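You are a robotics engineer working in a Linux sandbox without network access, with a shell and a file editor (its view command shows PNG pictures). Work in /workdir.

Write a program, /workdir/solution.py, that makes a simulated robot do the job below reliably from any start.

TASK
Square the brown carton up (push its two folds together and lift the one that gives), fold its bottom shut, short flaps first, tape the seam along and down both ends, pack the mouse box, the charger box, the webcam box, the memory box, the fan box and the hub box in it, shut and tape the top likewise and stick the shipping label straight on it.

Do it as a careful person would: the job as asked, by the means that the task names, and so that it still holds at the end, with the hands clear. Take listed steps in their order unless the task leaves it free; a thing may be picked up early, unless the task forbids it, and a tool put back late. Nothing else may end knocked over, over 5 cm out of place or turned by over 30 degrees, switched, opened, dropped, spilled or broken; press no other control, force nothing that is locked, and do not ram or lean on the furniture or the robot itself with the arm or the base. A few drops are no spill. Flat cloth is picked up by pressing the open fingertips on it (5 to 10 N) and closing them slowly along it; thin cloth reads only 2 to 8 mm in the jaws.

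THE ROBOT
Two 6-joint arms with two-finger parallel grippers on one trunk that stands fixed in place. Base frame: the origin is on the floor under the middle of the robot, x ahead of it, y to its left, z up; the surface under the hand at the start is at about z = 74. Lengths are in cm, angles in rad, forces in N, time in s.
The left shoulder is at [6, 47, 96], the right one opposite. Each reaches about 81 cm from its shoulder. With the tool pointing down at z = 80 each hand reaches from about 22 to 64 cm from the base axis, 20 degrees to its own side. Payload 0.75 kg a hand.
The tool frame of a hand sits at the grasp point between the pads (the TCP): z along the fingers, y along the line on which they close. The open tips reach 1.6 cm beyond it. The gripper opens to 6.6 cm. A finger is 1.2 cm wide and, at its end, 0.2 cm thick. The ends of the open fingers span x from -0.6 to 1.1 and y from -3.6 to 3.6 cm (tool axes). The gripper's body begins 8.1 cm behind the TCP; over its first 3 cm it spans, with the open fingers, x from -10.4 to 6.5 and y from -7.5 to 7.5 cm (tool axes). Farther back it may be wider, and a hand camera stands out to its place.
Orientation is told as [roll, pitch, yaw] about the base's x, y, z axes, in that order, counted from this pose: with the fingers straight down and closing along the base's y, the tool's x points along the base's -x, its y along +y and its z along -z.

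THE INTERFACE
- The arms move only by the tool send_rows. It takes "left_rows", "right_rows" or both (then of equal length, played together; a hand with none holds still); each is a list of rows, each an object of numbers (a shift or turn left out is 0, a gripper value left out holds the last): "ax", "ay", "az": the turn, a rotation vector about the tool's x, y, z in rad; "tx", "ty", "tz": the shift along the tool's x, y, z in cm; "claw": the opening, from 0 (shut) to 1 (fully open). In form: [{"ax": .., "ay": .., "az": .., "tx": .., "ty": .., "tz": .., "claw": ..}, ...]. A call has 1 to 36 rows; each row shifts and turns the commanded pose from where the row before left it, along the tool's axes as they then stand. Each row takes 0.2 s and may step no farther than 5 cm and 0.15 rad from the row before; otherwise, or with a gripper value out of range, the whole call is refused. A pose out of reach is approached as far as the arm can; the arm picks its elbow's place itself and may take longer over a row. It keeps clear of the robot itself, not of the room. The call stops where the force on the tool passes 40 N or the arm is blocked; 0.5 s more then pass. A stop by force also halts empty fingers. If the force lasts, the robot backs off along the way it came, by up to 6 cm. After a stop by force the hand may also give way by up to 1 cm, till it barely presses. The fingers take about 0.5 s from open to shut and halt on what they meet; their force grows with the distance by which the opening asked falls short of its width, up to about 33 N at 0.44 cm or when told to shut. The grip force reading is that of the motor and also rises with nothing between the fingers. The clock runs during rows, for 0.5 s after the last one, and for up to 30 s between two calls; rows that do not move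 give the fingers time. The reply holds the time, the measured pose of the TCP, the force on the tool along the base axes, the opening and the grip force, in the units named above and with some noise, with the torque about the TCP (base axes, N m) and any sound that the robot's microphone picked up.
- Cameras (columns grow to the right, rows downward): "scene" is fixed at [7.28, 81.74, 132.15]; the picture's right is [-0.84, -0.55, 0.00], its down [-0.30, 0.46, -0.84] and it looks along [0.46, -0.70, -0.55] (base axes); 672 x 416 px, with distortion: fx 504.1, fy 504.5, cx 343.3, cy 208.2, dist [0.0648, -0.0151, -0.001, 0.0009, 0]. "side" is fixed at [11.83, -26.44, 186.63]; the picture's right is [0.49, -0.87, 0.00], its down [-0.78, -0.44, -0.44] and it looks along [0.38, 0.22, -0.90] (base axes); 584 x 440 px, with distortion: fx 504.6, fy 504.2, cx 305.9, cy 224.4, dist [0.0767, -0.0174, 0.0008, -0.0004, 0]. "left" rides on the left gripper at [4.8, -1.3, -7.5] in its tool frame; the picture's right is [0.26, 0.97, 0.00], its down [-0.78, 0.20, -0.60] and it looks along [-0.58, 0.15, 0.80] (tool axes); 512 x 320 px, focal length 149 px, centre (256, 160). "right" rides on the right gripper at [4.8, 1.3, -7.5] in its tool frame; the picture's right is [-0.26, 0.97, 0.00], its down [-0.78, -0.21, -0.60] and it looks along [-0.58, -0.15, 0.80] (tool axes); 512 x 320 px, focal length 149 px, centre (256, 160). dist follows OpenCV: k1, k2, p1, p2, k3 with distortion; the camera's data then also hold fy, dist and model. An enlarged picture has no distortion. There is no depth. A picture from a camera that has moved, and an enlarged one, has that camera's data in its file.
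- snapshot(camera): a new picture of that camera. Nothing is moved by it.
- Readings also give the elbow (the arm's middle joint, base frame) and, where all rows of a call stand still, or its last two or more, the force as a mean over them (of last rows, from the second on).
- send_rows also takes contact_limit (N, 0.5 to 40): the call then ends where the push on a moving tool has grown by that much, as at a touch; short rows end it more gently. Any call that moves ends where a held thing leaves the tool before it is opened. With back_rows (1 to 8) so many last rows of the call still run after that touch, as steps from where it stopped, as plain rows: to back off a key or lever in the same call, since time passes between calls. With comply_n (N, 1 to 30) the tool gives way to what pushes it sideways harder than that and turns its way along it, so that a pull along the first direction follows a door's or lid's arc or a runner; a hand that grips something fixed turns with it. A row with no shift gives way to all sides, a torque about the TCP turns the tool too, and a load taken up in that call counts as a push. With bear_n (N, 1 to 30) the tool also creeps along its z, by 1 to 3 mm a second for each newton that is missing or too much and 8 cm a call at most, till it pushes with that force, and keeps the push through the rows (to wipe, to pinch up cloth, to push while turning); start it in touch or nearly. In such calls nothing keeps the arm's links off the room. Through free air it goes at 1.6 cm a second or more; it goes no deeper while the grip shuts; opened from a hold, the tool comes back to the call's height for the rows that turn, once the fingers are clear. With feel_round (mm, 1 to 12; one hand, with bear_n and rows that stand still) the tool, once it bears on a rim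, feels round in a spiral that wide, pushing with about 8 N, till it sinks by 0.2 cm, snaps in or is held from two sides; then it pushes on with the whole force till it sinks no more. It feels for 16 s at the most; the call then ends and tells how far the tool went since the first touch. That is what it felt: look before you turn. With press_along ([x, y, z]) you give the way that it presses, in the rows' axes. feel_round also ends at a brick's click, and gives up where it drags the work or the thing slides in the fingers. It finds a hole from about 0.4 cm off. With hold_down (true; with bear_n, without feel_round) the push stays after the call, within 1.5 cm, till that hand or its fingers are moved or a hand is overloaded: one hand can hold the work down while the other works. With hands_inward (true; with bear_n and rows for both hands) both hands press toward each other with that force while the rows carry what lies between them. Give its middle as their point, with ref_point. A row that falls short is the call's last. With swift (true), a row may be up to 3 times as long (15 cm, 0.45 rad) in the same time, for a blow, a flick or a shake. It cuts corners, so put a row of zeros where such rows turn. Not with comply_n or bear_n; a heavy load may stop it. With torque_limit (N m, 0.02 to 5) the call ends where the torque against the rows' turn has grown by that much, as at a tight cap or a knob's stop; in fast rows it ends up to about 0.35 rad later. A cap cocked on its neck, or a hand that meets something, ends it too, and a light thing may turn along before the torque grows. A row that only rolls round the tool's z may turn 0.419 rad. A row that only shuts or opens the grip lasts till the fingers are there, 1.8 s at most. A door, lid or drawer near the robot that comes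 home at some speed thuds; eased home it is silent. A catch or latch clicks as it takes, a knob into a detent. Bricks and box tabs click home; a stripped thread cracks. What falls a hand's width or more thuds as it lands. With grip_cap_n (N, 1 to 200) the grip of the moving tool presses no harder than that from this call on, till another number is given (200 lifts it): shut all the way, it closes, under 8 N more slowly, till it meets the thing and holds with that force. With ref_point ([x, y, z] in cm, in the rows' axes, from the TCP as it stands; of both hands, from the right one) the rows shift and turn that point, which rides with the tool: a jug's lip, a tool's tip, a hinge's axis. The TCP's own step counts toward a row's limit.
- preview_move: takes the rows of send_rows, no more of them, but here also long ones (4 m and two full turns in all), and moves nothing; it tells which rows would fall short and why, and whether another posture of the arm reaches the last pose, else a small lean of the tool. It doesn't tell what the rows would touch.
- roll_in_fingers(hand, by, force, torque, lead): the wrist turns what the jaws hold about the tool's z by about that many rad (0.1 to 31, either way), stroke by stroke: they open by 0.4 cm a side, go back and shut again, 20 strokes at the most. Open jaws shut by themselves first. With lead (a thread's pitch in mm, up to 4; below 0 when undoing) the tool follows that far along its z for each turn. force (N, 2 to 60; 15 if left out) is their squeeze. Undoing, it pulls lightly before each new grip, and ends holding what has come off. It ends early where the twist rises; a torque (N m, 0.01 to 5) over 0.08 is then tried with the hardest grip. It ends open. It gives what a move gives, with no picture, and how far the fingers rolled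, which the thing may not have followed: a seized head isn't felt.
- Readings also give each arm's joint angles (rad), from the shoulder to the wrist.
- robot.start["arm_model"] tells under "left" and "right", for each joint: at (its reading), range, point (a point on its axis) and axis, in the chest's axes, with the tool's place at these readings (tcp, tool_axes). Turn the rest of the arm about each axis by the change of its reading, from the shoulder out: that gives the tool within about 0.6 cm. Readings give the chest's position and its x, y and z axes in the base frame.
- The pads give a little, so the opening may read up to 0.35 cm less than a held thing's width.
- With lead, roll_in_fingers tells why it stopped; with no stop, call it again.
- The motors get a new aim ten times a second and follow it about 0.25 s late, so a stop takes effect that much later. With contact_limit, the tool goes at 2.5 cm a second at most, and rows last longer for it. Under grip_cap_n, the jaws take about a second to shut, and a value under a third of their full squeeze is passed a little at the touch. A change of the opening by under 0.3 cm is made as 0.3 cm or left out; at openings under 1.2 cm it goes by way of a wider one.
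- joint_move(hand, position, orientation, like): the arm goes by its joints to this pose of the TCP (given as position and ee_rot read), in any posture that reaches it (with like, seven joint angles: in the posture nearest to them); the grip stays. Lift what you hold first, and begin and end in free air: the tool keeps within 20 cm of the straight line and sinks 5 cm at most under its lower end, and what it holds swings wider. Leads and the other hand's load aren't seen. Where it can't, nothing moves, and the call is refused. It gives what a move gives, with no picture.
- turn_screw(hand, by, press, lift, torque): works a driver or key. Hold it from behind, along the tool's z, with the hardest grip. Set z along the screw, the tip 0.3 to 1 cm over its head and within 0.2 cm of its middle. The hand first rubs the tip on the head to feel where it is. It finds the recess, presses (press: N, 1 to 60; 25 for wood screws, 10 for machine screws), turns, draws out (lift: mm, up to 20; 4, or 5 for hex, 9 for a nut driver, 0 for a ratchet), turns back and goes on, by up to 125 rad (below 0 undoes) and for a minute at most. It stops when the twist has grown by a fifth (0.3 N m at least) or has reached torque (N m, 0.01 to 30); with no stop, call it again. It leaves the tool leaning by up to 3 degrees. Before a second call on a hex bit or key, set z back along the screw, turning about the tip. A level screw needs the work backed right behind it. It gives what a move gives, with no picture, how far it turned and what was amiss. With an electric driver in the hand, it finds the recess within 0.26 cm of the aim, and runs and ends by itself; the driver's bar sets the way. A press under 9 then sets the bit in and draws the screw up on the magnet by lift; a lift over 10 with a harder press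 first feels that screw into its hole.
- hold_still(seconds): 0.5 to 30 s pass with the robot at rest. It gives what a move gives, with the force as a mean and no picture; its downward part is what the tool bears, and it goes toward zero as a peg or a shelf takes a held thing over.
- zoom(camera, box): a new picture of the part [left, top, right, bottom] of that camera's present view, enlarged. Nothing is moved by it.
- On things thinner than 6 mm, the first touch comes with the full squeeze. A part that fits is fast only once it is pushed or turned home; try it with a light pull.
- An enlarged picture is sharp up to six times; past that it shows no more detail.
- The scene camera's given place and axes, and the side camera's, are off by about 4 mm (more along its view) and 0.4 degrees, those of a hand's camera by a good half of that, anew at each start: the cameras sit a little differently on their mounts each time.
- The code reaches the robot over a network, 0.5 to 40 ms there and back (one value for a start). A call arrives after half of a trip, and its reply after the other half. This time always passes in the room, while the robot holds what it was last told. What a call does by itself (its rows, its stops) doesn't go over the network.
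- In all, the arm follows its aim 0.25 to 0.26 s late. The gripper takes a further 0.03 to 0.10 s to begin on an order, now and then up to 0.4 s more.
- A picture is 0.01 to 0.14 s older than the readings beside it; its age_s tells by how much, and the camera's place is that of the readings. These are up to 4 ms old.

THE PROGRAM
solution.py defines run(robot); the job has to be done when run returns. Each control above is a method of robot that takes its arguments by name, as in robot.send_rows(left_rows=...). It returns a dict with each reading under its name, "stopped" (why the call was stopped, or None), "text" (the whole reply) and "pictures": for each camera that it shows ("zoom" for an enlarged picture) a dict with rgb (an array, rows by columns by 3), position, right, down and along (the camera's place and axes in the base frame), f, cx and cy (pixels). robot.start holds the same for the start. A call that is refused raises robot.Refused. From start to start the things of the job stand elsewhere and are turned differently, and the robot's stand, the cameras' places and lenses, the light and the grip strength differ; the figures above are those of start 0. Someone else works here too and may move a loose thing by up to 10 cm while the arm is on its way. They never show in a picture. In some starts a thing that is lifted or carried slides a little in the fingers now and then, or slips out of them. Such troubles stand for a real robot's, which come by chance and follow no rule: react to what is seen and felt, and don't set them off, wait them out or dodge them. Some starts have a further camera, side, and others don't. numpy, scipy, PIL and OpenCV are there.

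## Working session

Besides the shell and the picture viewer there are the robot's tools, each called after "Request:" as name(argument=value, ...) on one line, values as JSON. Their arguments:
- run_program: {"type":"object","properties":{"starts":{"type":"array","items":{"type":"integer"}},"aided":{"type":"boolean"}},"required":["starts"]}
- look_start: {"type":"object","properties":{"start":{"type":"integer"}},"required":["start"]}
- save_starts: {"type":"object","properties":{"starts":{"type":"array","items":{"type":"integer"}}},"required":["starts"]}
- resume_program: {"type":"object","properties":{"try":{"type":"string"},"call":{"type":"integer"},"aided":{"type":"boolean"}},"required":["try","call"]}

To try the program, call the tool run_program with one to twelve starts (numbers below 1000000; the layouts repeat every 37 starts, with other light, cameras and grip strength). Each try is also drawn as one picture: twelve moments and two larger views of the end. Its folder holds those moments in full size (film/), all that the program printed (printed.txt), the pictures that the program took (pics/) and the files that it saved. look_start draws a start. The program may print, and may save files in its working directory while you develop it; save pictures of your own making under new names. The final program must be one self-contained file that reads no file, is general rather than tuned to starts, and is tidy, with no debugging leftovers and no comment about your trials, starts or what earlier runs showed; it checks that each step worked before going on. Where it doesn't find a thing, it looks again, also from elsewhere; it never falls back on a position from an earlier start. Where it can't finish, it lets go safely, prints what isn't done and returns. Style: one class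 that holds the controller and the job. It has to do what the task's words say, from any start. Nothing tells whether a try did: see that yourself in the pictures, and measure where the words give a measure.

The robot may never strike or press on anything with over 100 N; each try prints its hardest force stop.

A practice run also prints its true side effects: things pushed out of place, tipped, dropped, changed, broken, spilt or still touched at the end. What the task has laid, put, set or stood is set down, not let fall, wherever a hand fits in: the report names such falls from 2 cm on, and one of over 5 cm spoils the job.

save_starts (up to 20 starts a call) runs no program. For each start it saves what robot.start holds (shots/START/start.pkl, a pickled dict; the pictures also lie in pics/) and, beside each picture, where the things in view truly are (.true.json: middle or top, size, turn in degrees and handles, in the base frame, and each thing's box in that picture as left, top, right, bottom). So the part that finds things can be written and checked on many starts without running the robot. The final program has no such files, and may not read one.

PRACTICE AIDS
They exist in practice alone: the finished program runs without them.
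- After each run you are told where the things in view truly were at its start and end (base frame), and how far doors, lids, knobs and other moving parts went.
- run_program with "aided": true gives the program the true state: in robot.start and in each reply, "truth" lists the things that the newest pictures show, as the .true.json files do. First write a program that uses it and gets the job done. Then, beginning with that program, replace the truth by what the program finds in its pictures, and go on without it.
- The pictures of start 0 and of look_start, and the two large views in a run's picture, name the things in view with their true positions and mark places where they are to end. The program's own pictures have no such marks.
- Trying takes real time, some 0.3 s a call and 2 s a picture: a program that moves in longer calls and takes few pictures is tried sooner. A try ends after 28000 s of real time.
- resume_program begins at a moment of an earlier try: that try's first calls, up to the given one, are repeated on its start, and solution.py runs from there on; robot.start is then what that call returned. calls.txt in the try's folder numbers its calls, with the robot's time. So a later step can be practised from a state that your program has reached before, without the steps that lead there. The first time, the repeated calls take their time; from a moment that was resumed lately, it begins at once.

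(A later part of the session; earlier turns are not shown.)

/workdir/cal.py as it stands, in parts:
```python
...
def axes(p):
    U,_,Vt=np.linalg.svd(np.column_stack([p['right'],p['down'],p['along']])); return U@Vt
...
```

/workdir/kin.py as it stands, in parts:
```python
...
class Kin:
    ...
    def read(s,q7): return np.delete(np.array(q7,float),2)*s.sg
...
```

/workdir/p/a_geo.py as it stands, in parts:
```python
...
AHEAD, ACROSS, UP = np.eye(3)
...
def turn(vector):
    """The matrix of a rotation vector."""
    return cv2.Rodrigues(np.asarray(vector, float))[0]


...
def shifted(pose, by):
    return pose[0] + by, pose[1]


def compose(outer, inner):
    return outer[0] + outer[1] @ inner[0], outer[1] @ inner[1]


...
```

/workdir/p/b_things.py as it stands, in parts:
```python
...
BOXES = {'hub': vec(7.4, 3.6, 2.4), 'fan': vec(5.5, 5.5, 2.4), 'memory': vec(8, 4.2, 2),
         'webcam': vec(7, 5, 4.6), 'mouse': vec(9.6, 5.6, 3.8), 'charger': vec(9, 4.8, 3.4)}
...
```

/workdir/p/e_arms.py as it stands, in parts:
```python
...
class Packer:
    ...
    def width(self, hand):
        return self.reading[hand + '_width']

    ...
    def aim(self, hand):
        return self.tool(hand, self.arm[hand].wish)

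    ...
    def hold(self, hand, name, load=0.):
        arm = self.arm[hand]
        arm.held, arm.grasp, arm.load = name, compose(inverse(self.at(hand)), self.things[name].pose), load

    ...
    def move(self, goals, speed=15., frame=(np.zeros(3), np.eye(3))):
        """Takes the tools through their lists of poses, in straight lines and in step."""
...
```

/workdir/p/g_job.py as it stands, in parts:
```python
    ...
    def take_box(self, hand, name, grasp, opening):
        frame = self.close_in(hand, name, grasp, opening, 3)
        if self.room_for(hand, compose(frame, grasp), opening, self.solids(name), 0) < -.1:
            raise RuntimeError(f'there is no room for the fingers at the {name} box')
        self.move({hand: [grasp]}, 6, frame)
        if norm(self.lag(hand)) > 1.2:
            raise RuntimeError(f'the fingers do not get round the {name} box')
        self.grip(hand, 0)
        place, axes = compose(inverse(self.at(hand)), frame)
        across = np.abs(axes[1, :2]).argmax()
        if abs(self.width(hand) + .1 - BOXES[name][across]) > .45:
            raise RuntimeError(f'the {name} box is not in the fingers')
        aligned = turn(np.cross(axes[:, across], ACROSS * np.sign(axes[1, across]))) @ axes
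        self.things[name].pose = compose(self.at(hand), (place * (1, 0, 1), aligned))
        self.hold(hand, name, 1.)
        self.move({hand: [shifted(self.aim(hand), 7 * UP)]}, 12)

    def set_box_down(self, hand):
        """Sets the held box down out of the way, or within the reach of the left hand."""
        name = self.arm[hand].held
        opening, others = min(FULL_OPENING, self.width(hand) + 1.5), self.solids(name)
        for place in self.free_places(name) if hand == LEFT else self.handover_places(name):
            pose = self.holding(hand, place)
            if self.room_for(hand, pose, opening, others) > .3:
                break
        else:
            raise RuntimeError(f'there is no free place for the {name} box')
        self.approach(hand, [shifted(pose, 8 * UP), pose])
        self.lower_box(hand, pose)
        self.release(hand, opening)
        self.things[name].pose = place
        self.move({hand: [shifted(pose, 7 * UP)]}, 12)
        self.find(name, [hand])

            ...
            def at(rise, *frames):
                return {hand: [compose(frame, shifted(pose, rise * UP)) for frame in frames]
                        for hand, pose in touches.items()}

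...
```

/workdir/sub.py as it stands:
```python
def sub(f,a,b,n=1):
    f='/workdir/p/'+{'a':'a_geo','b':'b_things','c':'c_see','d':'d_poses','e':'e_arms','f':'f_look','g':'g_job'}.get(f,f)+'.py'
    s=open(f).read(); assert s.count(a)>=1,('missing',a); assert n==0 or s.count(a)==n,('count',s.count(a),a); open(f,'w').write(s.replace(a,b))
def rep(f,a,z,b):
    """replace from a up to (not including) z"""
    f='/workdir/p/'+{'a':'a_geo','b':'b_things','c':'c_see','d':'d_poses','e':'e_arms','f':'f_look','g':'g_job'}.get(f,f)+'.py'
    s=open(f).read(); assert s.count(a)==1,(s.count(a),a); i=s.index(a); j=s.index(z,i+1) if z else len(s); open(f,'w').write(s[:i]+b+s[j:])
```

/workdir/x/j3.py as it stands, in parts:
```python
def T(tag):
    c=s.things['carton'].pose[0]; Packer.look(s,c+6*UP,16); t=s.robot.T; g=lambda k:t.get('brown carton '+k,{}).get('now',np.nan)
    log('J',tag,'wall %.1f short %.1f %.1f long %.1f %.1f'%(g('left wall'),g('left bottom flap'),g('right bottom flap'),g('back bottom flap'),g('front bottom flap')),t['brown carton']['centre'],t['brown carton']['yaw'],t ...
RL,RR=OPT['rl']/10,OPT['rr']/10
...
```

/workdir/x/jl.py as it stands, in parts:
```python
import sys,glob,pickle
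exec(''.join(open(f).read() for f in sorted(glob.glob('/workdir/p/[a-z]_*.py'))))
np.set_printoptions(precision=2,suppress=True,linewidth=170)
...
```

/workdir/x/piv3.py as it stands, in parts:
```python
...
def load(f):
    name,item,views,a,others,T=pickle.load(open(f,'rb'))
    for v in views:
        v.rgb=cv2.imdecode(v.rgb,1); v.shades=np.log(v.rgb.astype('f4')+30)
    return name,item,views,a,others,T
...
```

```bash
cd /workdir && python3 - <<'E'
import pickle,glob
exec(''.join(open(f).read() for f in sorted(glob.glob('/workdir/p/[a-z]_*.py'))))
for n in (144,164,187,207,227):
    d=pickle.load(open(f'runs/113_start300/e{n}.pkl','rb'))[0]
    r=d['reading']; print(n, r['left_width'], r['left_finger_force'], r['left_force'], r['text'][:200].replace('\n',' | '))
E
sed -n 330,620p p/g_job.py
```

```text
144 5.38 28.7 [4.5, -2.5, 6.3] t: 207.0 | left_position: [62.62, 16.02, 77.89] | left_ee_rot: [-0.307, -0.134, 0.894] | left_force: [4.5, -2.5, 6.3] | left_mean force: [0.22, 0.02, 4.44] | left_torque: [0.2, 0.38, 0.04] | left_width: 5.38 | left
164 5.38 29.0 [-5.3, 2.6, 4.8] t: 232.7 | left_position: [62.53, 16.31, 78.08] | left_ee_rot: [-0.309, -0.138, 0.876] | left_force: [-5.3, 2.6, 4.8] | left_mean force: [-4.45, 2.31, 4.5] | left_torque: [0.16, 0.23, 0.01] | left_width: 5.38 | lef
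187 5.38 28.8 [-3.1, 1.2, 4.7] t: 261.1 | left_position: [62.64, 16.47, 78.25] | left_ee_rot: [-0.316, -0.14, 0.883] | left_force: [-3.1, 1.2, 4.7] | left_mean force: [-0.9, -0.24, 6.7] | left_torque: [0.05, 0.06, 0.0] | left_width: 5.38 | left_
207 5.38 29.0 [-2.6, 1.2, 5.0] t: 286.8 | left_position: [62.49, 16.45, 78.37] | left_ee_rot: [-0.314, -0.14, 0.88] | left_force: [-2.6, 1.2, 5.0] | left_mean force: [-1.88, 0.67, 4.89] | left_torque: [0.06, 0.0, 0.01] | left_width: 5.38 | left_
227 5.38 28.8 [4.2, -2.9, 8.6] t: 312.6 | left_position: [62.69, 16.82, 78.19] | left_ee_rot: [-0.309, -0.136, 0.879] | left_force: [4.2, -2.9, 8.6] | left_mean force: [3.17, -2.43, 6.6] | left_torque: [0.25, 0.46, 0.05] | left_width: 5.38 | lef
            self.break_open()
        push = 142.
        for _ in range(5):
            self.bend_past_square(push)
            carton = self.find('carton', [RIGHT], [0])
            if carton.angles[0] < np.radians(2.5):
                place, axes = compose(carton.pose, lying_middle(carton.angles[0]))
                self.things['carton'] = thing('tube', place, 0, carton.angles, axes)
                return
            push += min(np.degrees(carton.angles[0]), 6)
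        raise RuntimeError('the carton does not stay square')

    # ------------------------------------------------------------ folding

    def pinch(self, hand):
        """Takes the tube by the flap of its left wall."""
        side = SIDE[hand]
        frame = self.hover('carton', {hand: [pinching(side, 5.5), pinching(side)]}, 5)
        self.move({hand: [pinching(side, 3)]}, 10, frame)
        self.settle(hand)
        self.move({hand: [pinching(side)]}, 6, frame)
        self.grip_flap(hand)

    def grip_flap(self, hand):
        self.grip(hand, 0)
        if not .1 < self.width(hand) < .6:
            raise RuntimeError('the flap is not in the fingers')
        self.hold(hand, 'carton')

    def let_go_of_flap(self, hand):
        self.release(hand, 4.6)
        self.move({hand: [compose(self.aim(hand), (-6 * UP, np.eye(3)))]}, 10)

    def carry_tube(self, hand, poses):
        self.move({hand: [compose(pose, pinching(SIDE[hand])) for pose in poses[:-1]]}, 8)
        self.move({hand: [compose(poses[-1], pinching(SIDE[hand]))]}, 4)

    def stand_up(self):
        self.park(LEFT)
        self.pinch(RIGHT)
        place, axes = self.things['carton'].pose
        standing = self.stand_place + (TABLE + REST_HEIGHT['tube'] + .1) * UP, turn(-UP * SQUARE)
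        halfway = at_height((place + standing[0]) / 2, 92), axes @ turn(-.5 * AHEAD)
        self.carry_tube(RIGHT, [(place + 4 * UP, axes), halfway, shifted(standing, 4 * UP), standing])
        self.let_go_of_flap(RIGHT)
        self.things['carton'].pose = shifted(standing, -.1 * UP)
        self.find('carton', [RIGHT], [0])

    def fold_short_flap(self, hand):
        """Bends a short flap of the tube in, so far that it stays shut, while the other hand holds the tube."""
        side, index = SIDE[hand], 2 if hand == LEFT else 1
        out = -side * AHEAD
        start = shifted(at_short_corner(side, 0, 6.8, 6.55), 1.5 * out)
        for push in 161, 165, 168:
            sweep = [at_short_corner(side, *step) for step in ((50, 6.3), (70, 5.5), (90,), (115,), (135,), (push,))]
            frame = self.things['carton'].pose
            self.approach(hand, [shifted(start, 6 * UP + 1.5 * out), start] + sweep, frame, 0)
            self.move({hand: [start]}, 12, frame)
            self.settle(hand)
            self.move({hand: [at_short_corner(side, angle, 6.8, 6.55) for angle in (0, 25)]}, 3, frame)
            self.move({hand: sweep}, 8, frame)
            self.wait(16)
            self.move({hand: [at_short_corner(side, *step) for step in ((120,), (90,), (40,), (15, 12))]}, 10, frame)
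            self.things['carton'].angles[index] = np.radians(87)
            if self.find('carton', [hand], [0, index]).angles[index] > np.radians(82):
                return
        raise RuntimeError('a short flap does not stay down')

    def fold_bottom_short_flaps(self):
        self.pinch(RIGHT)
        self.fold_short_flap(LEFT)
        self.let_go_of_flap(RIGHT)
        self.park(RIGHT)
        self.pinch(LEFT)
        self.fold_short_flap(RIGHT)
        self.park(RIGHT)
        place = self.things['carton'].pose[0]
        poses = [(place + 1.5 * UP, turn(UP * np.radians(yaw))) for yaw in (-90, -60, -30, 0)]
        end = at_height(self.tape_place, TABLE + REST_HEIGHT['tube']), poses[-1][1]
        self.carry_tube(LEFT, poses + [shifted(end, 1.5 * UP), end])
        self.let_go_of_flap(LEFT)
        self.things['carton'].pose = self.carton_home = end
        self.find('carton', [LEFT], [0])

    def close_long_flaps(self):
        """Folds the long flaps down from both sides; the left hand stays across the seam."""
        runs = {}
        for hand, side in SIDE.items():
            if self.things['carton'].angles[3:].max() < -.5:
                runs[hand] = [shifted(at_long_edge(side, -90), 3 * side * ACROSS + rise * UP) for rise in (9, 0)]
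                runs[hand] += [at_long_edge(side, angle) for angle in range(-90, 1, 15)]
            else:
                runs[hand] = [shifted(folding_long_flap(side, 0), vec(0, out * side, rise))
                              for out, rise in ((4, 8), (1.5, .5))]
            runs[hand] += [folding_long_flap(side, angle) for angle in (5, 15, 30, 45, 60, 75, 90)]
        frame = self.hover('carton', runs, 0)
        self.move({hand: run[1:2] for hand, run in runs.items()}, 10, frame)
        self.settle(*HANDS)
        self.move({hand: run[2:] for hand, run in runs.items()}, 4.5, frame)
        self.move({LEFT: [behind_long_flap(1, 90, radius, -.3) for radius in (7.2, 9.2)]}, 3, frame)
        self.move({LEFT: [behind_long_flap(1, 90, 9.2, down) for down in (.3, 2.3)],
                   RIGHT: [behind_long_flap(-1, 90, radius, down) for radius, down in ((4.3, -.6), (3, -2))]}, 3, frame)
        self.move({RIGHT: [behind_long_flap(-1, 90, -7.5, -8)]}, 15, frame)
        self.things['carton'].angles[1:] = SQUARE
        if not self.tape_on_seam:
            self.check_seam()

    def check_seam(self):
        """Makes sure that the right hand sees the dark line where the long flaps meet."""
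        place, axes = self.find('carton', [RIGHT], [0]).pose
        points = place + grid(LID * UP, 9.5, 4, .1)[:, ::10] @ axes.T
        for view in self.look(place + LID * UP, 16, [RIGHT], fixed=False):
            seen = in_sight(view, points.reshape(-1, 3)).reshape(points.shape[:2]).all(0)
            shades = sample(view.shades.mean(2), project(view, points))
            darkness = cv2.morphologyEx(shades, cv2.MORPH_BLACKHAT, np.ones((15, 1), 'u1')).max(0)
            if seen.any() and np.median(darkness[seen]) < .1:
                raise RuntimeError('the long flaps do not shut')

    def clamp_and_turn(self, start, end, height):
        """Takes the carton between the fingertips of both hands and tips it a quarter turn toward the robot."""
        def both(*steps):
            return {hand: [clamping(side, *step) for step in steps] for hand, side in SIDE.items()}

        self.move(both((start, SQUARE, 2.5), (start, SQUARE, 1)))
        self.settle(*HANDS)
        self.move(both((start, SQUARE, -.6)), 3)
        self.move(both((at_height(start, height), SQUARE, -.6), (at_height(end, height), 0, -.6)), 8)
        self.move(both((end, 0, -.6)), 5)
        self.move(both((end, 0, 2)), 4)

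    def turn_over(self):
        grip, crate = vec(2, 0, .7), at_height(self.packing_place, TABLE + REST_HEIGHT['crate'])
        steps = (grip + 10 * UP, SQUARE, 5), (grip, SQUARE, 0), (grip, 0, 0)
        runs = {hand: [clamping(side, *step) for step in steps] for hand, side in SIDE.items()}
        frame, self.carton_home = self.hover('carton', runs, 5.3), None
        halfway = at_height(crate - 2.5 * AHEAD, 87.2)
        self.clamp_and_turn(compose(frame, (grip, np.eye(3)))[0], halfway, 95)
        again = halfway + 3.9 * AHEAD
        self.move({hand: [clamping(side, again + rise * UP, roll, 2.5) for roll, rise in ((0, 3), (SQUARE, 3))]
                   for hand, side in SIDE.items()})
        end = crate + vec(-2, 0, 3.3)
        self.clamp_and_turn(again, end, 92)
        self.move({hand: [clamping(side, end + 16 * UP, 0, 8)] for hand, side in SIDE.items()})
        self.things['carton'] = thing('crate', crate, 0, np.zeros(5))
        self.carton_home, self.tape_on_seam = self.things['carton'].pose, False
        self.find('carton', HANDS)

    def bend_flaps(self, pose_at, angles, seconds, leave):
        """Bends two opposite flaps of the open carton with both hands, and holds them till they have set."""
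        runs = {hand: [shifted(pose_at(side, angles[0]), 7 * UP)] + [pose_at(side, angle) for angle in angles]
                for hand, side in SIDE.items()}
        frame = self.hover('carton', runs, 0)
        self.move({hand: run[1:2] for hand, run in runs.items()}, 12, frame)
        self.settle(*HANDS)
        self.move({hand: run[2:] for hand, run in runs.items()}, 6, frame)
        self.wait(seconds)
        self.move({hand: [pose_at(side, angle) for angle in leave] + [shifted(pose_at(side, leave[-1] * .75), 8 * UP)]
                   for hand, side in SIDE.items()}, 8, frame)

    def spread_long_flaps(self):
        self.bend_flaps(inside_long_flap, np.linspace(15, -150, 12), 4, (-110, -85, -60))
        self.things['carton'].angles[3:] = -SQUARE
        if self.find('carton', HANDS, [3, 4]).angles[3:].max() > np.radians(-70):
            raise RuntimeError('a long flap does not stay out')

    def fold_top_short_flaps(self):
        for push in 150, 154:
            self.bend_flaps(at_short_middle, np.linspace(-15, push, 9), 18, (85, 60))
            self.things['carton'].angles[1:3] = np.radians(87)
            if self.find('carton', HANDS, [1, 2]).angles[1:3].min() > np.radians(82):
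                return
        raise RuntimeError('a short flap does not stay down')

    def shove_to_tape_place(self):
        self.park(RIGHT)
        frame = self.hover('carton', {LEFT: [shifted(shoving(12), 12 * UP), shoving(12), shoving(-10)]}, FULL_OPENING)
        end = vec(frame[0][0], self.tape_place[1], frame[0][2]), np.eye(3)
        self.move({LEFT: [shoving(12), shoving(1)]}, 10, frame)
        self.settle(LEFT)
        self.move({LEFT: [compose(frame, shoving(0)), compose(end, shoving(0))]}, 4)
        self.move({LEFT: [shoving(12), shifted(shoving(12), 12 * UP)]}, 10, end)
        self.things['carton'].pose, self.carton_home = end, (at_height(self.tape_place, end[0][2]), end[1])
        self.find('carton', [LEFT])

    # ------------------------------------------------------------ tape and label

    def hanging_place(self):
        return compose((self.tape_place + vec(0, -20, 93), np.eye(3)), rolling(9, 0, 10))

    def rearing_way(self, homes, order):
        """The way of the held gun up from its place (order 1) or down to it (-1).

        It is the one that has most room and does not overtax the shoulder, at the first place that has any.
        """
        others, at_handle = np.vstack([PLATFORM, self.solids('gun')]), inverse(self.arm[RIGHT].grasp)
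        points = np.vstack([lattice(shape('gun', ())[0], 3), hand_points(at_handle, 2)])

        def way_along(home, swing, length, angle):
            """From that swing on, it swings no more than the wrist needs."""
            way, pull = [home], -length * mix(AHEAD, ACROSS, angle)
            for share, rise in (.2, 0), (.4, 0), (.6, 0), (.8, 0), (1, 0), (1, 4), (1, 9):
                for swing in np.arange(swing, 2, .1):
                    pose = compose(home, reared(share * pull + rise * UP, 1.1 * share + .015 * rise, swing))
                    if backward(RIGHT, compose(pose, at_handle), self.error[RIGHT], margin=.1) is not None:
                        break
                way.append(pose)
            return way + [self.hanging_place()]

        def merit(way):
            tools = [compose(pose, at_handle) for pose in way]
            if not self.track(RIGHT, filled(tools[::order]), self.arm[RIGHT].wish):
                return -99
            levers = [norm((np.array([place - WRIST_TO_TOOL * axes[:, 2], place]) - SHOULDER[RIGHT])[:, :2])
                      for place, axes in tools]
            room = min(gap_between(place + points @ axes.T, others) for place, axes in filled(way)[2:])
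            return min(room, 2) - .3 * max(0, np.max(np.dot(levers, (1.53, .85))) - 125)

        for home in homes:
            pulls = itertools.product((0, -.15, -.3), (14, 18, 22, 26, 30), (0, .15, -.15, .3, .45))
            way = max((way_along(home, *pull) for pull in pulls), key=merit)
            if merit(way) > -99:
                return way[::order]
        raise RuntimeError('there is no way for the tape gun')

    def grip_gun(self, load):
        left_at = self.things['gun'].pose
        frame = self.close_in(RIGHT, 'gun', AT_HANDLE, ROUND_HANDLE, 5)
        if norm(frame[0] - left_at[0]) > 2.5:
            self.gun_home = frame
        self.move({RIGHT: [AT_HANDLE]}, 6, frame)
        self.settle(RIGHT, within=.3)
        self.grip(RIGHT, 0)
        self.handle_width = self.width(RIGHT)
        if abs(self.handle_width - 2.1) > .3:
            raise RuntimeError('the tape gun is not in the fingers')
        self.hold(RIGHT, 'gun', load)

    def let_go_of_gun(self, pose):
        self.release(RIGHT, ROUND_HANDLE)
        self.things['gun'].pose = pose
        self.move({RIGHT: [shifted(self.aim(RIGHT), 12 * UP)]})
        self.find('gun', [RIGHT])

    def slide_gun_home(self):
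        for _ in range(3):
            if apart(self.things['gun'].pose, self.gun_home) < 1:
                return
            self.grip_gun(0)
            self.move_gun([self.gun_home], 4)
            self.let_go_of_gun(self.gun_home)
        if apart(self.things['gun'].pose, self.gun_home) > 2:
            raise RuntimeError('the tape gun does not come to its place')

    def take_gun(self):
        """Takes the gun by its handle and rears it up, so that it hangs from the fingers."""
        self.grip_gun(4.4)
        self.move_gun(self.rearing_way([self.things['gun'].pose], 1)[1:], 8)

    def move_gun(self, poses, speed, frame=(np.zeros(3), np.eye(3))):
        self.move({RIGHT: [self.holding(RIGHT, pose) for pose in poses]}, speed, frame)

    def gauge_gun(self, side=-1):
        """Looks how the gun sits.

        It has twisted away from the end that it last pressed on, by as much as the jaws have opened.
        """
        arm = self.arm[RIGHT]
        twist = np.interp(self.width(RIGHT) - self.handle_width, (0, .23, .45, .7, 1.1),
                          np.radians((0, 10, 17, 24, 32)))
        arm.grasp = compose((0 * UP, turn(UP * (-side * twist - heading(-arm.grasp[1][:, 0])))), arm.grasp)
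        self.things['gun'].pose = compose(self.at(RIGHT), arm.grasp)
        self.gauge(RIGHT, vec(1, .15, .5, .04, .12, .04))

    def put_gun_back(self):
        """Lays the gun down at its place, or a little short of that if it has slid too far in the fingers."""
        self.move_gun([self.hanging_place()], 10)
        self.gauge_gun()
        way = self.rearing_way([compose(self.gun_home, (-short * AHEAD, np.eye(3))) for short in (0, 2, 4)], -1)
        self.move_gun(way, 8)
        self.let_go_of_gun(way[-1])

    def roll(self, speed, *steps):
        """Moves the hanging gun along the seam, as little askew as the wrist allows."""
        frame = self.things['carton'].pose
        for skew in np.arange(.05, .5, .02):
            tools = [self.holding(RIGHT, compose(frame, rolling(*step, skew))) for step in steps]
            to_spare = skew > .18 or backward(RIGHT, tools[-1], self.error[RIGHT], margin=.13) is not None
            if to_spare and self.track(RIGHT, filled([self.aim(RIGHT)] + tools)[1:], self.arm[RIGHT].wish):
                break
        self.move({RIGHT: tools}, speed)
```

```bash
cd /workdir && PYTHONPATH=. python3 - <<'E'
from sub import *
rep('g',"        if abs(self.width(hand) + .1 - BOXES[name][across]) > .45:","    def set_box_down","""        if not BOXES[name][across] - .55 < self.width(hand) < opening - .3:
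            raise RuntimeError(f'the {name} box is not in the fingers')
        self.things[name].pose = compose(self.at(hand), (place * (1, 0, 1), axes))
        self.hold(hand, name, 1.)
        self.move({hand: [shifted(self.aim(hand), 7 * UP)]}, 12)
        if self.width(hand) < BOXES[name][across] + .2:
            flush = turn(np.cross(axes[:, across], ACROSS * np.sign(axes[1, across]))) @ axes
            self.things[name].pose = compose(self.at(hand), (place * (1, 0, 1), flush))
            self.hold(hand, name, 1.)

""")
E
sed -n 88,112p p/g_job.py; ./build run=113_start300 from=1 to=1 v=1
```

```text
        for place in sorted(places, key=lambda place: norm(place[:2] - (40, 4))):
            yield from ((place, turn(UP * yaw)) for yaw in np.radians(np.arange(0, 360, 30)))

    def take_box(self, hand, name, grasp, opening):
        frame = self.close_in(hand, name, grasp, opening, 3)
        if self.room_for(hand, compose(frame, grasp), opening, self.solids(name), 0) < -.1:
            raise RuntimeError(f'there is no room for the fingers at the {name} box')
        self.move({hand: [grasp]}, 6, frame)
        if norm(self.lag(hand)) > 1.2:
            raise RuntimeError(f'the fingers do not get round the {name} box')
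        self.grip(hand, 0)
        place, axes = compose(inverse(self.at(hand)), frame)
        across = np.abs(axes[1, :2]).argmax()
        if not BOXES[name][across] - .55 < self.width(hand) < opening - .3:
            raise RuntimeError(f'the {name} box is not in the fingers')
        self.things[name].pose = compose(self.at(hand), (place * (1, 0, 1), axes))
        self.hold(hand, name, 1.)
        self.move({hand: [shifted(self.aim(hand), 7 * UP)]}, 12)
        if self.width(hand) < BOXES[name][across] + .2:
            flush = turn(np.cross(axes[:, across], ACROSS * np.sign(axes[1, across]))) @ axes
            self.things[name].pose = compose(self.at(hand), (place * (1, 0, 1), flush))
            self.hold(hand, name, 1.)

    def set_box_down(self, hand):
        """Sets the held box down out of the way, or within the reach of the left hand."""
resume 113_start300 call 60
```

```bash
cd /workdir && sed -n 624,885p p/g_job.py
```

```text
    def roller_height(self):
        return compose(self.things['gun'].pose, (ROLLER, np.eye(3)))[0][2] - self.things['carton'].pose[0][2] - LID

    def feel_roller(self):
        """While the roller bears on the lid, learns how far the gun has slid through the fingers."""
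        arm = self.arm[RIGHT]
        arm.grasp = compose(arm.grasp, ((self.roller_height() - 1.2) * AHEAD, np.eye(3)))

    def tape_end(self, side, tilt, torque):
        """Rolls the tape up the far end (side 1) or down the near one.

        A straight grip gives way before the roller presses enough, so the hand turns on till the handle jams in it.
        """
        heights = [-4.6, -1.25] if side > 0 else [-1.25, -4.85]
        self.roll(6, (13.3 * side, -3.3 - .8 * side, tilt))
        self.settle(RIGHT, within=.35)
        free, inward = self.aim(RIGHT), -side * self.things['carton'].pose[1][:, 0]
        rest, twist = self.reading['right_torque'][1], 0
        self.move({RIGHT: [shifted(free, 1.4 * inward)]}, 5)
        for _ in range(3):
            rise = (self.aim(RIGHT)[0] - free[0]) * UP
            while (lacking := torque - side * (rest - self.reading['right_torque'][1])) > .06:
                twist += np.clip(.2 * lacking, .035, .15)
                if twist > .65:
                    raise RuntimeError('the roller finds no hold on the end of the carton')
                pressed = shifted(free, rise + (1.4 + twist) * inward)
                self.move({RIGHT: [compose(pressed, (0 * UP, turn(UP * side * twist)))]}, 5)
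            self.gauge_gun(side)
            for height in heights:
                way = height - self.roller_height()
                self.move({RIGHT: [shifted(self.aim(RIGHT), (way + np.clip(way, -.2, .2)) * UP)]}, 1.2)
            if len(re.findall(r'\brip\b', self.reading['text'])) >= 2:
                break
            heights, torque = [height + .2 * np.sign(height + 2.5) for height in heights], torque + .1
        self.move({RIGHT: [lifted(free, self.aim(RIGHT)[0][2] + 2.5 - side)]}, 6)
        self.gauge_gun(side)

    def check_tape(self):
        """Makes sure that the seam and both ends are more orange than the card beside them.

        The tape glares in some views, so the best view of each place counts.
        """
        frame, solids = self.things['carton'].pose, self.solids()
        path = [((side * 11.4, 0, LID - down), side * AHEAD) for side in (1, -1) for down in (1.2, 2.7, 4.3)]
        path += [((along, 0, LID + .1), UP) for along in np.linspace(-9, 9, 11)]
        middles, normals = np.transpose(path, (1, 0, 2)) @ frame[1].T
        points = frame[0] + middles[:, None] + np.outer((-1.2, 1.2, -5, 5), frame[1][:, 1])
        self.park(LEFT)
        far, near = ([(side * out, across, LID + rise) for out in (23, 19) for across in (-8, -12, -16)
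                      for rise in (4, 8, 12, 16)]
                     for side in (1, -1))
        above = [(along, across, LID + rise) for rise in (16, 20) for across in (-13, -9) for along in (0, -5)]
        views = [view for eyes, point, radius in ((far, points[1], 8), (above, points[11], 13), (near, points[4], 8))
                 for view in self.peer(RIGHT, frame[0] + np.dot(eyes, frame[1].T), point.mean(0), radius)]
        self.park(RIGHT)
        excess = np.full(len(path), -9.)
        for view in views + self.look(frame[0] + LID * UP, 14):
            seen = in_sight(view, (points + .3 * normals[:, None]).reshape(-1, 3), solids).reshape(-1, 4)
            seen &= (unit(view.pose[0] - points) * normals[:, None]).sum(2) > .2
            saturation = np.ma.array(sample(balanced(view)[1], project(view, points)), mask=~seen)
            excess = np.maximum(excess, (saturation[:, :2].mean(1) - saturation[:, 2:].mean(1)).filled(-9))
        far_end, near_end, seam = excess[1:3].max(), excess[4:6].max(), np.median(excess[6:])
        if min(excess[excess > -9].min(initial=1), far_end, near_end, seam) < .05:
            raise RuntimeError('the tape does not run all along the seam and down both ends')

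    def tape_seam(self):
        """Runs the tape up the far end, along the seam and down the near end."""
        self.close_long_flaps()
        self.take_gun()
        self.roll(10, (13.3, 3, 10))
        self.gauge_gun()
        frame = self.find('carton').pose
        self.tape_end(1, 8, 1.1)
        self.roll(5, (13, 3, 10), (10, 3, 10))
        self.roll(2.5, (10, -.3, 10))
        self.feel_roller()
        self.roll(3, (10, -.6, 10), (5, -.6, 10))
        self.tape_on_seam = True
        self.move({LEFT: [leaning(1, vec(-2, across, LID + rise))
                          for across, rise in ((-1.3, 1.5), (5.5, 1.5), (5.5, -2))]}, 7, frame)
        self.roll(4, (-10.7, -.6, 10))
        self.feel_roller()
        self.roll(3, (-11, 1.5, 10), (-14, 1.5, 15))
        self.roll(8, (-14, .5, 35))
        self.tape_end(-1, 60, .87)
        self.roll(6, (-16, -2, 40), (-17, 9, 20))
        self.move({LEFT: [leaning(1, vec(-2, 16, LID + 8))]}, 15, frame)
        self.move_gun([shifted(rolling(-8, 12, -40), -16 * ACROSS)], 15, frame)
        self.put_gun_back()
        self.slide_gun_home()
        self.find('carton')
        self.check_tape()

    def peel_label(self):
        """Takes the label by its free end, with the hand swung so that it can go on to the carton."""
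        feeder = self.things['feeder'].pose
        onward = compose(inverse(feeder), self.things['carton'].pose)

        def way(swing):
            laying = [compose(onward, at_label(point, swing)) for point in LAYING]
            return [at_label(point, swing) for point in PEELING] + laying

        def merit(swing):
            """The hand needs room, and its wrist should not have to straighten."""
            run = [compose(feeder, pose) for pose in way(swing)]
            room = gap_between(hand_points(run[1], 3), np.vstack([PLATFORM, self.solids('feeder')]))
            return min(1.5, room) + min(1, 4 * self.wrist_bend(RIGHT, run))

        self.park(LEFT)
        self.swing = max((-.5, .5, -.25, .25, -.75, .75, 0), key=merit)
        peel = way(self.swing)[:len(PEELING)]
        feeder = self.hover('feeder', {RIGHT: way(self.swing)}, 3)
        self.move({RIGHT: peel[1:2]}, 10, feeder)
        self.settle(RIGHT)
        self.move({RIGHT: peel[2:3]}, 5, feeder)
        self.settle(RIGHT, within=.15)
        self.grip(RIGHT, 0)
        self.move({RIGHT: peel[3:]}, 3, feeder)
        left_behind = self.spot('feeder', self.things['feeder'], self.look(feeder[0], 12))
        if left_behind and left_behind.colour > .45:
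            raise RuntimeError('the label is still on its feeder')

    def lay_label(self):
        """Lays the label beside the tape from its far edge on; the left hand holds it while the right one lets go."""
        frame = self.find('carton').pose
        lay = [at_label(point, self.swing) for point in LAYING]
        hold = [leaning(1, LABEL_EDGE + vec(-2.5, 1, rise), .7) for rise in (7, 2, -.8)]
        direct = filled([self.aim(RIGHT)] + [compose(frame, pose) for pose in lay])
        if not self.track(RIGHT, direct, self.arm[RIGHT].wish):
            self.approach(RIGHT, lay, frame)
        self.move({RIGHT: lay[:2]}, 10, frame)
        self.settle(RIGHT, within=.15)
        self.move({RIGHT: lay[2:]}, 3, frame)
        self.approach(LEFT, hold, frame, 0)
        self.move({LEFT: hold[1:]}, 5, frame)
        self.grip(RIGHT, 1.3)
        self.move({RIGHT: [shifted(lay[-1], way) for way in (vec(-3, 0, .3), vec(-5, 0, 8))]}, 4, frame)
        self.move({LEFT: hold[:1]}, 8, frame)
        self.park(LEFT)

    def press_label(self):
        dabs = [fingertips(LABEL_EDGE + vec(along, 0, rise), mix(-UP, AHEAD, .5), -AHEAD)
                for along in np.linspace(-.7, -10.7, 9) for rise in (1, -.5, 1)]
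        frame = self.hover('carton', {RIGHT: [shifted(dabs[0], 4 * UP)] + dabs}, 4)
        self.move({RIGHT: dabs[:1]}, 8, frame)
        self.move({RIGHT: dabs[1:]}, 3, frame)
        self.move({RIGHT: [shifted(dabs[-1], 6 * UP)]}, 8, frame)
        self.park(RIGHT)
        place, axes = compose(self.find('carton').pose, (LABEL_EDGE - LABEL[0] / 2 * AHEAD, np.eye(3)))
        label = self.spot('label', thing('label', place, axes=axes), self.look(place, 11))
        if not label or norm(turn_of(label.pose[1] @ axes.T)) > .15:
            raise RuntimeError('the label does not lie straight on the carton')

    # ------------------------------------------------------------ the whole job

    def steps(self):
        return [('find the things', self.survey),
                ('make room', self.make_room),
                ('square the carton up', self.square_up),
                ('stand it up', self.stand_up),
                ('fold the short bottom flaps', self.fold_bottom_short_flaps),
                ('shut and tape the bottom', self.tape_seam),
                ('turn the carton over', self.turn_over),
                ('spread its long flaps', self.spread_long_flaps),
                *((f'pack the {name} box', functools.partial(self.pack, name)) for name in PACKING),
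                ('fold the short top flaps', self.fold_top_short_flaps),
                ('push the carton to the tape gun', self.shove_to_tape_place),
                ('shut and tape the top', self.tape_seam),
                ('peel the label off', self.peel_label),
                ('lay it on the carton', self.lay_label),
                ('press it down', self.press_label),
                ('take the hands away', functools.partial(self.park, *HANDS))]

    def back_off(self, hand):
        """Stops pressing on what the hand may touch, and draws it back: along its fingers if it can, then upward."""
        if norm(self.lag(hand)) > .6:
            self.move({hand: [shifted(self.aim(hand), min(2 * norm(self.lag(hand)), 4) * unit(self.lag(hand)))]}, 6)
        for rise in 0, 4:
            pose = self.aim(hand)
            for way in rise * UP - 5 * pose[1][:, 2], 3 * UP - 3 * pose[1][:, 2], 5 * UP:
                if self.track(hand, straight(pose, shifted(pose, way), 4), self.arm[hand].wish):
                    self.move({hand: [shifted(pose, way)]}, 6)
                    break

    def free_hand(self, hand):
        """Puts down what the hand holds, or looks where it has fallen, and draws the hand back."""
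        name, width = self.arm[hand].held, self.width(hand)
        if name == 'gun' and width > 1.5:
            self.back_off(hand)
            return self.put_gun_back()
        if name in BOXES and width > 1.5:
            self.back_off(hand)
            return self.set_box_down(hand)
        if name == 'carton' and width > .1:
            lowest = corners(solids_of(self.things[name]))[..., 2].min()
            self.move({hand: [shifted(self.aim(hand), (TABLE - lowest) * UP)]}, 4)
        if name or width > .1:
            self.release(hand, min(FULL_OPENING, width + 1.5))
        self.back_off(hand)
        if name not in (None, 'carton'):
            self.find_fallen(name, hand)

    def fetch_carton(self):
        """Slides a carton that has been pushed aside back to its place, if one of its flaps can be taken."""
        carton, home = self.things['carton'], self.carton_home
        others = np.vstack([TABLE_TOP, PLATFORM, self.solids('carton')])
        for lean, index, hand, flip in itertools.product((0, .45, -.45, .85, -.85), range(1, 5), HANDS, (1, -1)):
            clear, grasp = (round_flap(index, carton.angles, lean, flip, back) for back in (6, 0))
            run = [clear, grasp] + [compose(inverse(carton.pose), compose(home, pose)) for pose in (grasp, clear)]
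            poses = [compose(carton.pose, pose) for pose in run]
            points = np.array([hand_points(pose, 3) for pose in poses])
            room = min(gap_between(np.vstack(points), others), gap_between(np.vstack(points[:2]), solids_of(carton)))
            if room > .6 and self.posture(hand, poses) is not None:
                frame = self.hover('carton', {hand: run}, 3)
                self.move({hand: [grasp]}, 4, frame)
                self.grip_flap(hand)
                self.move({hand: [self.holding(hand, home)]}, 4)
                self.let_go_of_flap(hand)
                self.find('carton', [hand], [index])
                return self.park(hand)

    def recover(self):
        """Takes the hands away and looks at the carton anew; long flaps that are not taped have sprung up."""
        for hand in LEFT, RIGHT:
            self.free_hand(hand)
        self.park(*HANDS)
        if 'carton' not in self.things:
            return
        carton = self.things['carton']
        if not self.tape_on_seam:
            carton.angles[3:] = np.minimum(carton.angles[3:], .7)
        loose = [0] if carton.kind == 'lying' else () if self.tape_on_seam else range(1, 5)
        place, axes = self.find('carton', loose=loose).pose
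        if self.carton_home and (norm(place - self.carton_home[0]) > 2.5 or abs(heading(axes[:, 0])) > .09):
            self.fetch_carton()
        for name in [name for name, item in self.things.items() if upset(item) and not self.in_carton(name)]:
            self.lay_flat(name)

    def attempt(self, *actions):
        """Whether the actions went through."""
        try:
            for action in actions:
                action()
        except Exception as trouble:
            print('Trouble:', trouble)
            return False
        return True

    def work(self):
        steps = self.steps()
        for done, (_, step) in enumerate(steps):
            if not self.attempt(step) and not any(self.attempt(self.recover, step) for _ in range(RETRIES)):
                self.attempt(self.recover)
                return print('Not done:', '; '.join(title for title, _ in steps[done:]))


def run(robot):
    Packer(robot).work()
```

Request:
resume_program(try="113_start300", call=60, aided=true)

```text
start 300: the program ran to its end; ended at 107 s after 0 calls; force stops 0; side effects: none; picture: runs/114_start300/film.png
truly, at the start (base frame, cm): mouse box middle [33.2, 18.3, 75.9], turned -71.0 degrees; brown carton inside top [40.0, 1.3, 82.3], turned -91.0 degrees; charger box middle [42.4, 34.0, 75.7], turned -69.0 degrees; webcam box middle [63.4, 16.1, 76.3], turned -46.0 degrees; memory box middle [45.3, 21.3, 75.0], turned 156.0 degrees; fan box middle [65.4, -11.1, 75.2], turned 79.0 degrees; hub box middle [55.2, 27.7, 75.2], turned -3.0 degrees; shipping label middle [64.2, -56.7, 81.5], turned -97.0 degrees; brown carton back bottom flap middle [35.2, -14.6, 75.1], turned to 0.0 degrees (shut 90.0, open 0.0); brown carton right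 bottom flap middle [35.5, -17.6, 74.5], turned to -0.0 degrees (shut 90.0, open 0.0); brown carton front bottom flap middle [35.3, 1.4, 74.2], turned to 0.0 degrees (shut 90.0, open 0.0); brown carton back wall middle [44.3, -14.7, 75.1], turned to 178.0 degrees (shut 90.0, open 0.0); brown carton left bottom flap middle [35.8, 4.4, 74.8], turned to 0.0 degrees (shut 90.0, open 0.0); brown carton right wall middle [44.3, -17.8, 74.5], turned to 2.0 degrees (shut 90.0, open 0.0); brown carton left wall middle [44.5, 4.3, 74.8], turned to 2.0 degrees (shut 90.0, open 0.0); brown carton back top flap middle [53.4, -14.8, 75.1], turned to 0.0 degrees (shut 90.0, open 0.0)
truly, at the end (base frame, cm): mouse box middle [33.2, 18.3, 75.9], turned -71.0 degrees; brown carton inside top [40.0, 1.3, 82.3], turned -91.0 degrees; charger box middle [42.4, 34.0, 75.7], turned -69.0 degrees; webcam box middle [63.4, 16.1, 76.3], turned -46.0 degrees; memory box middle [45.3, 21.3, 75.0], turned 156.0 degrees; fan box middle [65.4, -11.1, 75.2], turned 79.0 degrees; hub box middle [55.2, 27.7, 75.2], turned -3.0 degrees; shipping label middle [64.2, -56.7, 81.5], turned -97.0 degrees; red tape gun middle [42.6, -42.5, 76.9], turned -3.0 degrees
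truly, parts that move: brown carton back bottom flap turns from 90 (shut) to 0 (open) degrees: 0 at the start, 0 to 0 on the way, 0 at the end; brown carton right bottom flap turns from 90 (shut) to 0 (open) degrees: -0 at the start, -0 to -0 on the way, -0 at the end; brown carton front bottom flap turns from 90 (shut) to 0 (open) degrees: 0 at the start, 0 to 0 on the way, 0 at the end; brown carton back wall turns from 90 (shut) to 0 (open) degrees: 178 at the start, 178 to 178 on the way, 178 at the end; brown carton left bottom flap turns from 90 (shut) to 0 (open) degrees: 0 at the start, 0 to 0 on the way, 0 at the end; brown carton right wall turns from 90 (shut) to 0 (open) degrees: 2 at the start, 2 to 2 on the way, 2 at the end; brown carton left wall turns from 90 (shut) to 0 (open) degrees: 2 at the start, 2 to 2 on the way, 2 at the end; brown carton back top flap turns from 90 (shut) to 0 (open) degrees: 0 at the start, 0 to 0 on the way, 0 at the end
```

```bash
cd /workdir && python3 ver.py 113 302 305 310 307 301 2>&1 | tail -20
```

```text
(no output)
```

View /workdir/v/ver.png

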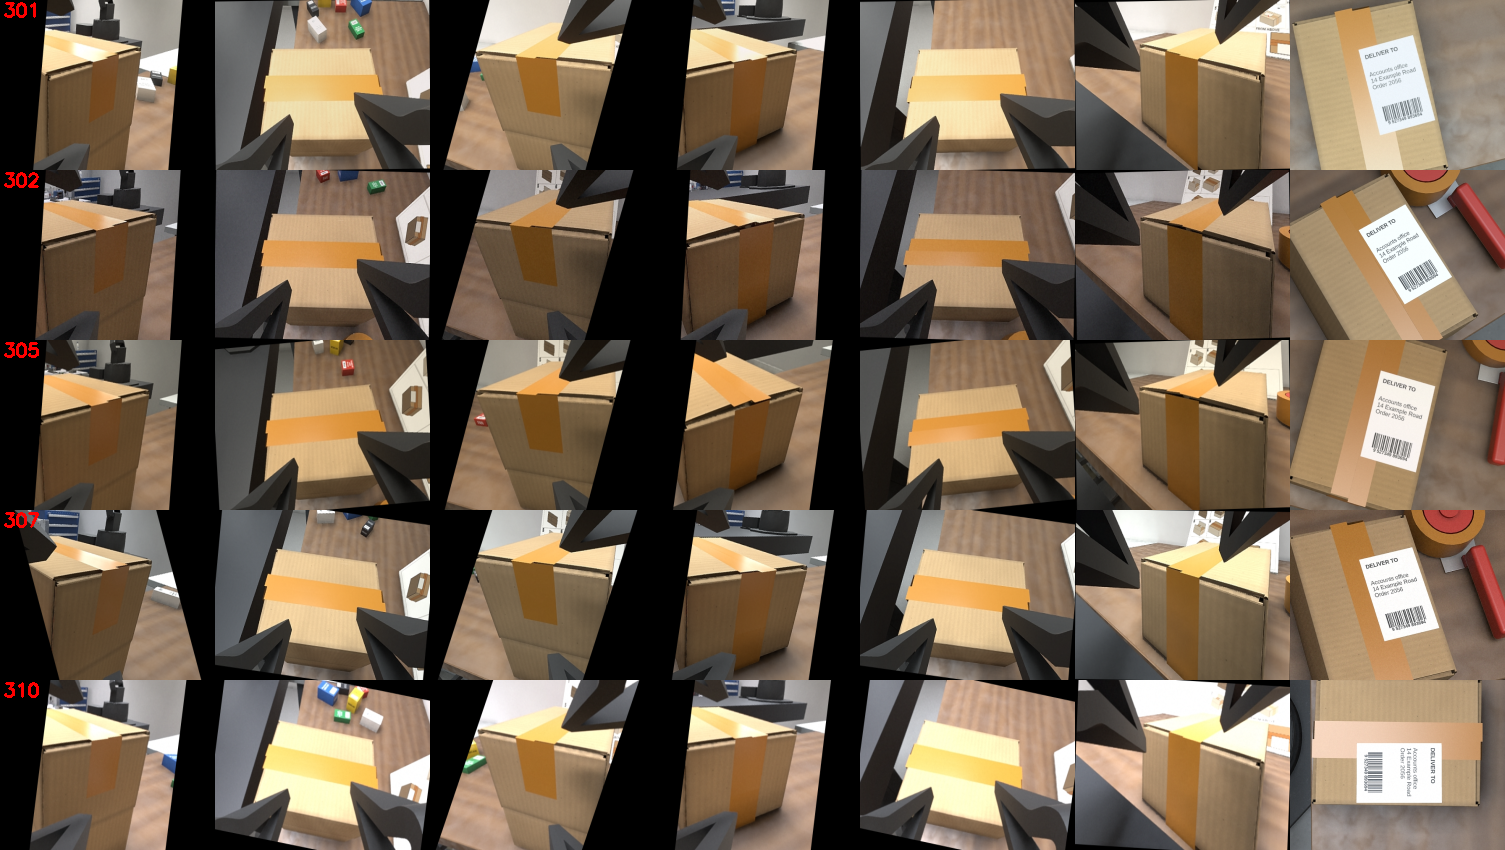

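```bash
cd /workdir && sed -n 120,175p tail.py; cat build; cat ver.py
```

```text
                try: return step()
                except Exception as e:
                    dump(s, 'e%d.pkl' % s.robot.n); log('ERROR', i, s.robot.n, repr(e), ['%s:%d' % (x.name, x.lineno) for x in traceback.extract_tb(e.__traceback__)[1:] if x.name not in ('play', 'spot')]); raise
            return title, wrapped
        return [wrap_step(i, *st) for i, st in enumerate(super().steps())][OPT.get('from', 0):OPT.get('to', 99)]
T0 = time.time()
def run(robot):
    P = Proxy(robot)
    if 'state' in OPT:
        p = Dev.__new__(Dev); d, P.n = pickle.load(open(OPT['state'], 'rb')); p.gun_home = p.carton_home = None; vars(p).update(d); p.robot = P; p.resumed = True
    else:
        if OPT.get('noside'): P.start = {**P.start, 'pictures': {k: v for k, v in P.start['pictures'].items() if k != 'side'}}
        p = Dev(P)
    p.saved = []
    try:
        if 'pre' in OPT: exec(open('/workdir/x/%s.py' % OPT['pre']).read(), {**globals(), 's': p})
        p.work()
    except SystemExit: log('stopped as asked')
    except Exception as e: log('ABORT', traceback.format_exc()[-900:] if not isinstance(e, RuntimeError) else e)
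    log('END call', P.n, 't %.0f' % P.t, 'real %.0f' % (time.time() - T0))
#!/usr/bin/env python3
"""./build [final] [run=069_start4 from=3] [to=5] [keep=1] [stop=N] [pre=code]"""
import sys,glob,pickle,re
src=''.join(open(f).read().rstrip('\n')+'\n\n\n' for f in sorted(glob.glob('/workdir/p/[a-z]_*.py')))
src=re.sub(r'\n\n\n(    # -----)',r'\n\n\1',src).rstrip('\n')+'\n'
O={}
for a in sys.argv[1:]:
    k,_,v=a.partition('='); O[k]=int(v) if v.isdigit() else v
if 'final' not in O:
    if 'run' in O:
        O['state']='/workdir/runs/%s/s%d.pkl'%(O['run'],O['from']); print('resume',O['run'],'call',pickle.load(open(O['state'],'rb'))[1])
    if 'tries' in O: src=re.sub(r'RETRIES = \d+','RETRIES = %d'%O['tries'],src)
    src+=open('/workdir/tail.py').read()+'OPT = %r\n'%O
compile(src,'solution.py','exec'); open('/workdir/solution.py','w').write(src)
"""python3 ver.py RUN [starts...] -> v/ver.png : per start the tape close-ups (bottom, top) and the last picture"""
import sys,glob,json,cv2,numpy as np,os,re
run=sys.argv[1]; only=sys.argv[2:]
W,H=int(os.environ.get('W',215)),int(os.environ.get('H',170))
rows=[]
for d in sorted(glob.glob('/workdir/runs/%s_start*'%run),key=lambda d:int(d.split('start')[1])):
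    st=d.split('start')[1]
    if only and st not in only: continue
    calls=[l.split() for l in open(d+'/calls.txt')]
    pics=sorted(glob.glob(d+'/pics/*_zoom.png'),key=lambda f:int(os.path.basename(f).split('_')[0]))
    groups=[];k=0;prev=False
    for c in calls:
        z=c[3].startswith('zoom')
        if z:
            if not prev: groups.append([])
            groups[-1].append((pics[k],float(c[1]))); k+=1
        prev=z
    def single(g):
        p=json.load(open(g[0][0][:-4]+'.json'))['position']
        return len(g)==1 and 10<p[0]<75 and -35<p[1]<15 and p[2]<118 and g[0][1]>300
    sets=[];cur=[]
    for g in groups:
        if single(g): cur.append(g[0][0])
        elif cur:
            if len(cur)>=2: sets.append(cur)
            cur=[]
    chosen=[]
    for s in sets: chosen+=(s+[None]*3)[:3]
    last=[p for p,_ in groups[-1]][-1]
    if len(sets)!=2: print(st,'sets',[len(s) for s in sets])
    chosen=(chosen[:3]+chosen[-3:]+[None]*6)[:6]+[last]
    ims=[]
    for f in chosen:
        im=cv2.imread(f) if f else np.zeros((H,W,3),'u1')
        if f and f!=last:
            j=json.load(open(f[:-4]+'.json')); a=np.degrees(np.arctan2(j['right'][2],-j['down'][2]))
            im=cv2.warpAffine(im,cv2.getRotationMatrix2D((im.shape[1]/2,im.shape[0]/2),a,1),im.shape[1::-1])
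        ims.append(cv2.resize(im,(W,H),interpolation=cv2.INTER_AREA))
    row=np.hstack(ims); cv2.putText(row,st,(3,16),0,.6,(0,0,255),2); rows.append(row)
cv2.imwrite('/workdir/v/ver.png',np.vstack(rows))
```

```bash
cd /workdir && ./build run=113_start300 from=1 v=0
```

```text
resume 113_start300 call 60
```

Request:
resume_program(try="113_start300", call=60, aided=true)

```text
start 300: the program ran to its end; ended at 1342 s after 936 calls; force stops 1, the hardest at 40 N; side effects: none; picture: runs/115_start300/film.png
truly, at the start (base frame, cm): mouse box middle [33.2, 18.3, 75.9], turned -71.0 degrees; brown carton inside top [40.0, 1.3, 82.3], turned -91.0 degrees; charger box middle [42.4, 34.0, 75.7], turned -69.0 degrees; webcam box middle [63.4, 16.1, 76.3], turned -46.0 degrees; memory box middle [45.3, 21.3, 75.0], turned 156.0 degrees; fan box middle [65.4, -11.1, 75.2], turned 79.0 degrees; hub box middle [55.2, 27.7, 75.2], turned -3.0 degrees; shipping label middle [64.2, -56.7, 81.5], turned -97.0 degrees; brown carton back bottom flap middle [35.2, -14.6, 75.1], turned to 0.0 degrees (shut 90.0, open 0.0); brown carton right bottom flap middle [35.5, -17.6, 74.5], turned to -0.0 degrees (shut 90.0, open 0.0); brown carton front bottom flap middle [35.3, 1.4, 74.2], turned to 0.0 degrees (shut 90.0, open 0.0); brown carton back wall middle [44.3, -14.7, 75.1], turned to 178.0 degrees (shut 90.0, open 0.0); brown carton left bottom flap middle [35.8, 4.4, 74.8], turned to 0.0 degrees (shut 90.0, open 0.0); brown carton right wall middle [44.3, -17.8, 74.5], turned to 2.0 degrees (shut 90.0, open 0.0); brown carton left wall middle [44.5, 4.3, 74.8], turned to 2.0 degrees (shut 90.0, open 0.0); brown carton back top flap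 middle [53.4, -14.8, 75.1], turned to 0.0 degrees (shut 90.0, open 0.0)
truly, at the end (base frame, cm): brown carton middle [37.5, -14.0, 79.2], turned 178.0 degrees; mouse box middle [37.5, -9.1, 76.2], turned -2.0 degrees; brown carton inside top [37.7, -5.9, 74.8], turned 178.0 degrees; charger box middle [37.7, -8.6, 79.8], turned -4.0 degrees; webcam box middle [38.4, -0.6, 77.0], turned 86.0 degrees; memory box middle [31.3, -7.4, 75.7], turned 178.0 degrees; fan box middle [44.9, -10.3, 75.9], turned 89.0 degrees; hub box middle [43.6, -3.0, 75.9], turned -7.0 degrees; shipping label middle [38.2, -10.0, 84.5], turned -91.0 degrees; red tape gun middle [42.5, -42.8, 76.9], turned -3.0 degrees
truly, parts that move: brown carton back bottom flap turns from 90 (shut) to 0 (open) degrees: 0 at the start, -2.5 to 90.3 on the way, 90 at the end; brown carton right bottom flap turns from 90 (shut) to 0 (open) degrees: -0 at the start, -0.1 to 140.6 on the way, 89.7 at the end; brown carton front bottom flap turns from 90 (shut) to 0 (open) degrees: 0 at the start, -0.6 to 90.3 on the way, 90 at the end; brown carton back wall turns from 90 (shut) to 0 (open) degrees: 178 at the start, 45 to 178 on the way, 88.9 at the end; brown carton left bottom flap turns from 90 (shut) to 0 (open) degrees: 0 at the start, -0.1 to 143.3 on the way, 89.7 at the end; brown carton right wall turns from 90 (shut) to 0 (open) degrees: 2 at the start, 2 to 135 on the way, 91.1 at the end; brown carton left wall turns from 90 (shut) to 0 (open) degrees: 2 at the start, 2 to 94.7 on the way, 91.1 at the end; brown carton back top flap turns from 90 (shut) to 0 (open) degrees: 0 at the start, -151.5 to 90.3 on the way, 90.2 at the end
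Trouble: the arm stopped short (stopped in row 20 (right hand): the force on the tool passed its limit at 40 N (the readings are from after the stop); the commanded pose is now the measured one)
Trouble: a pose is out of reach
```

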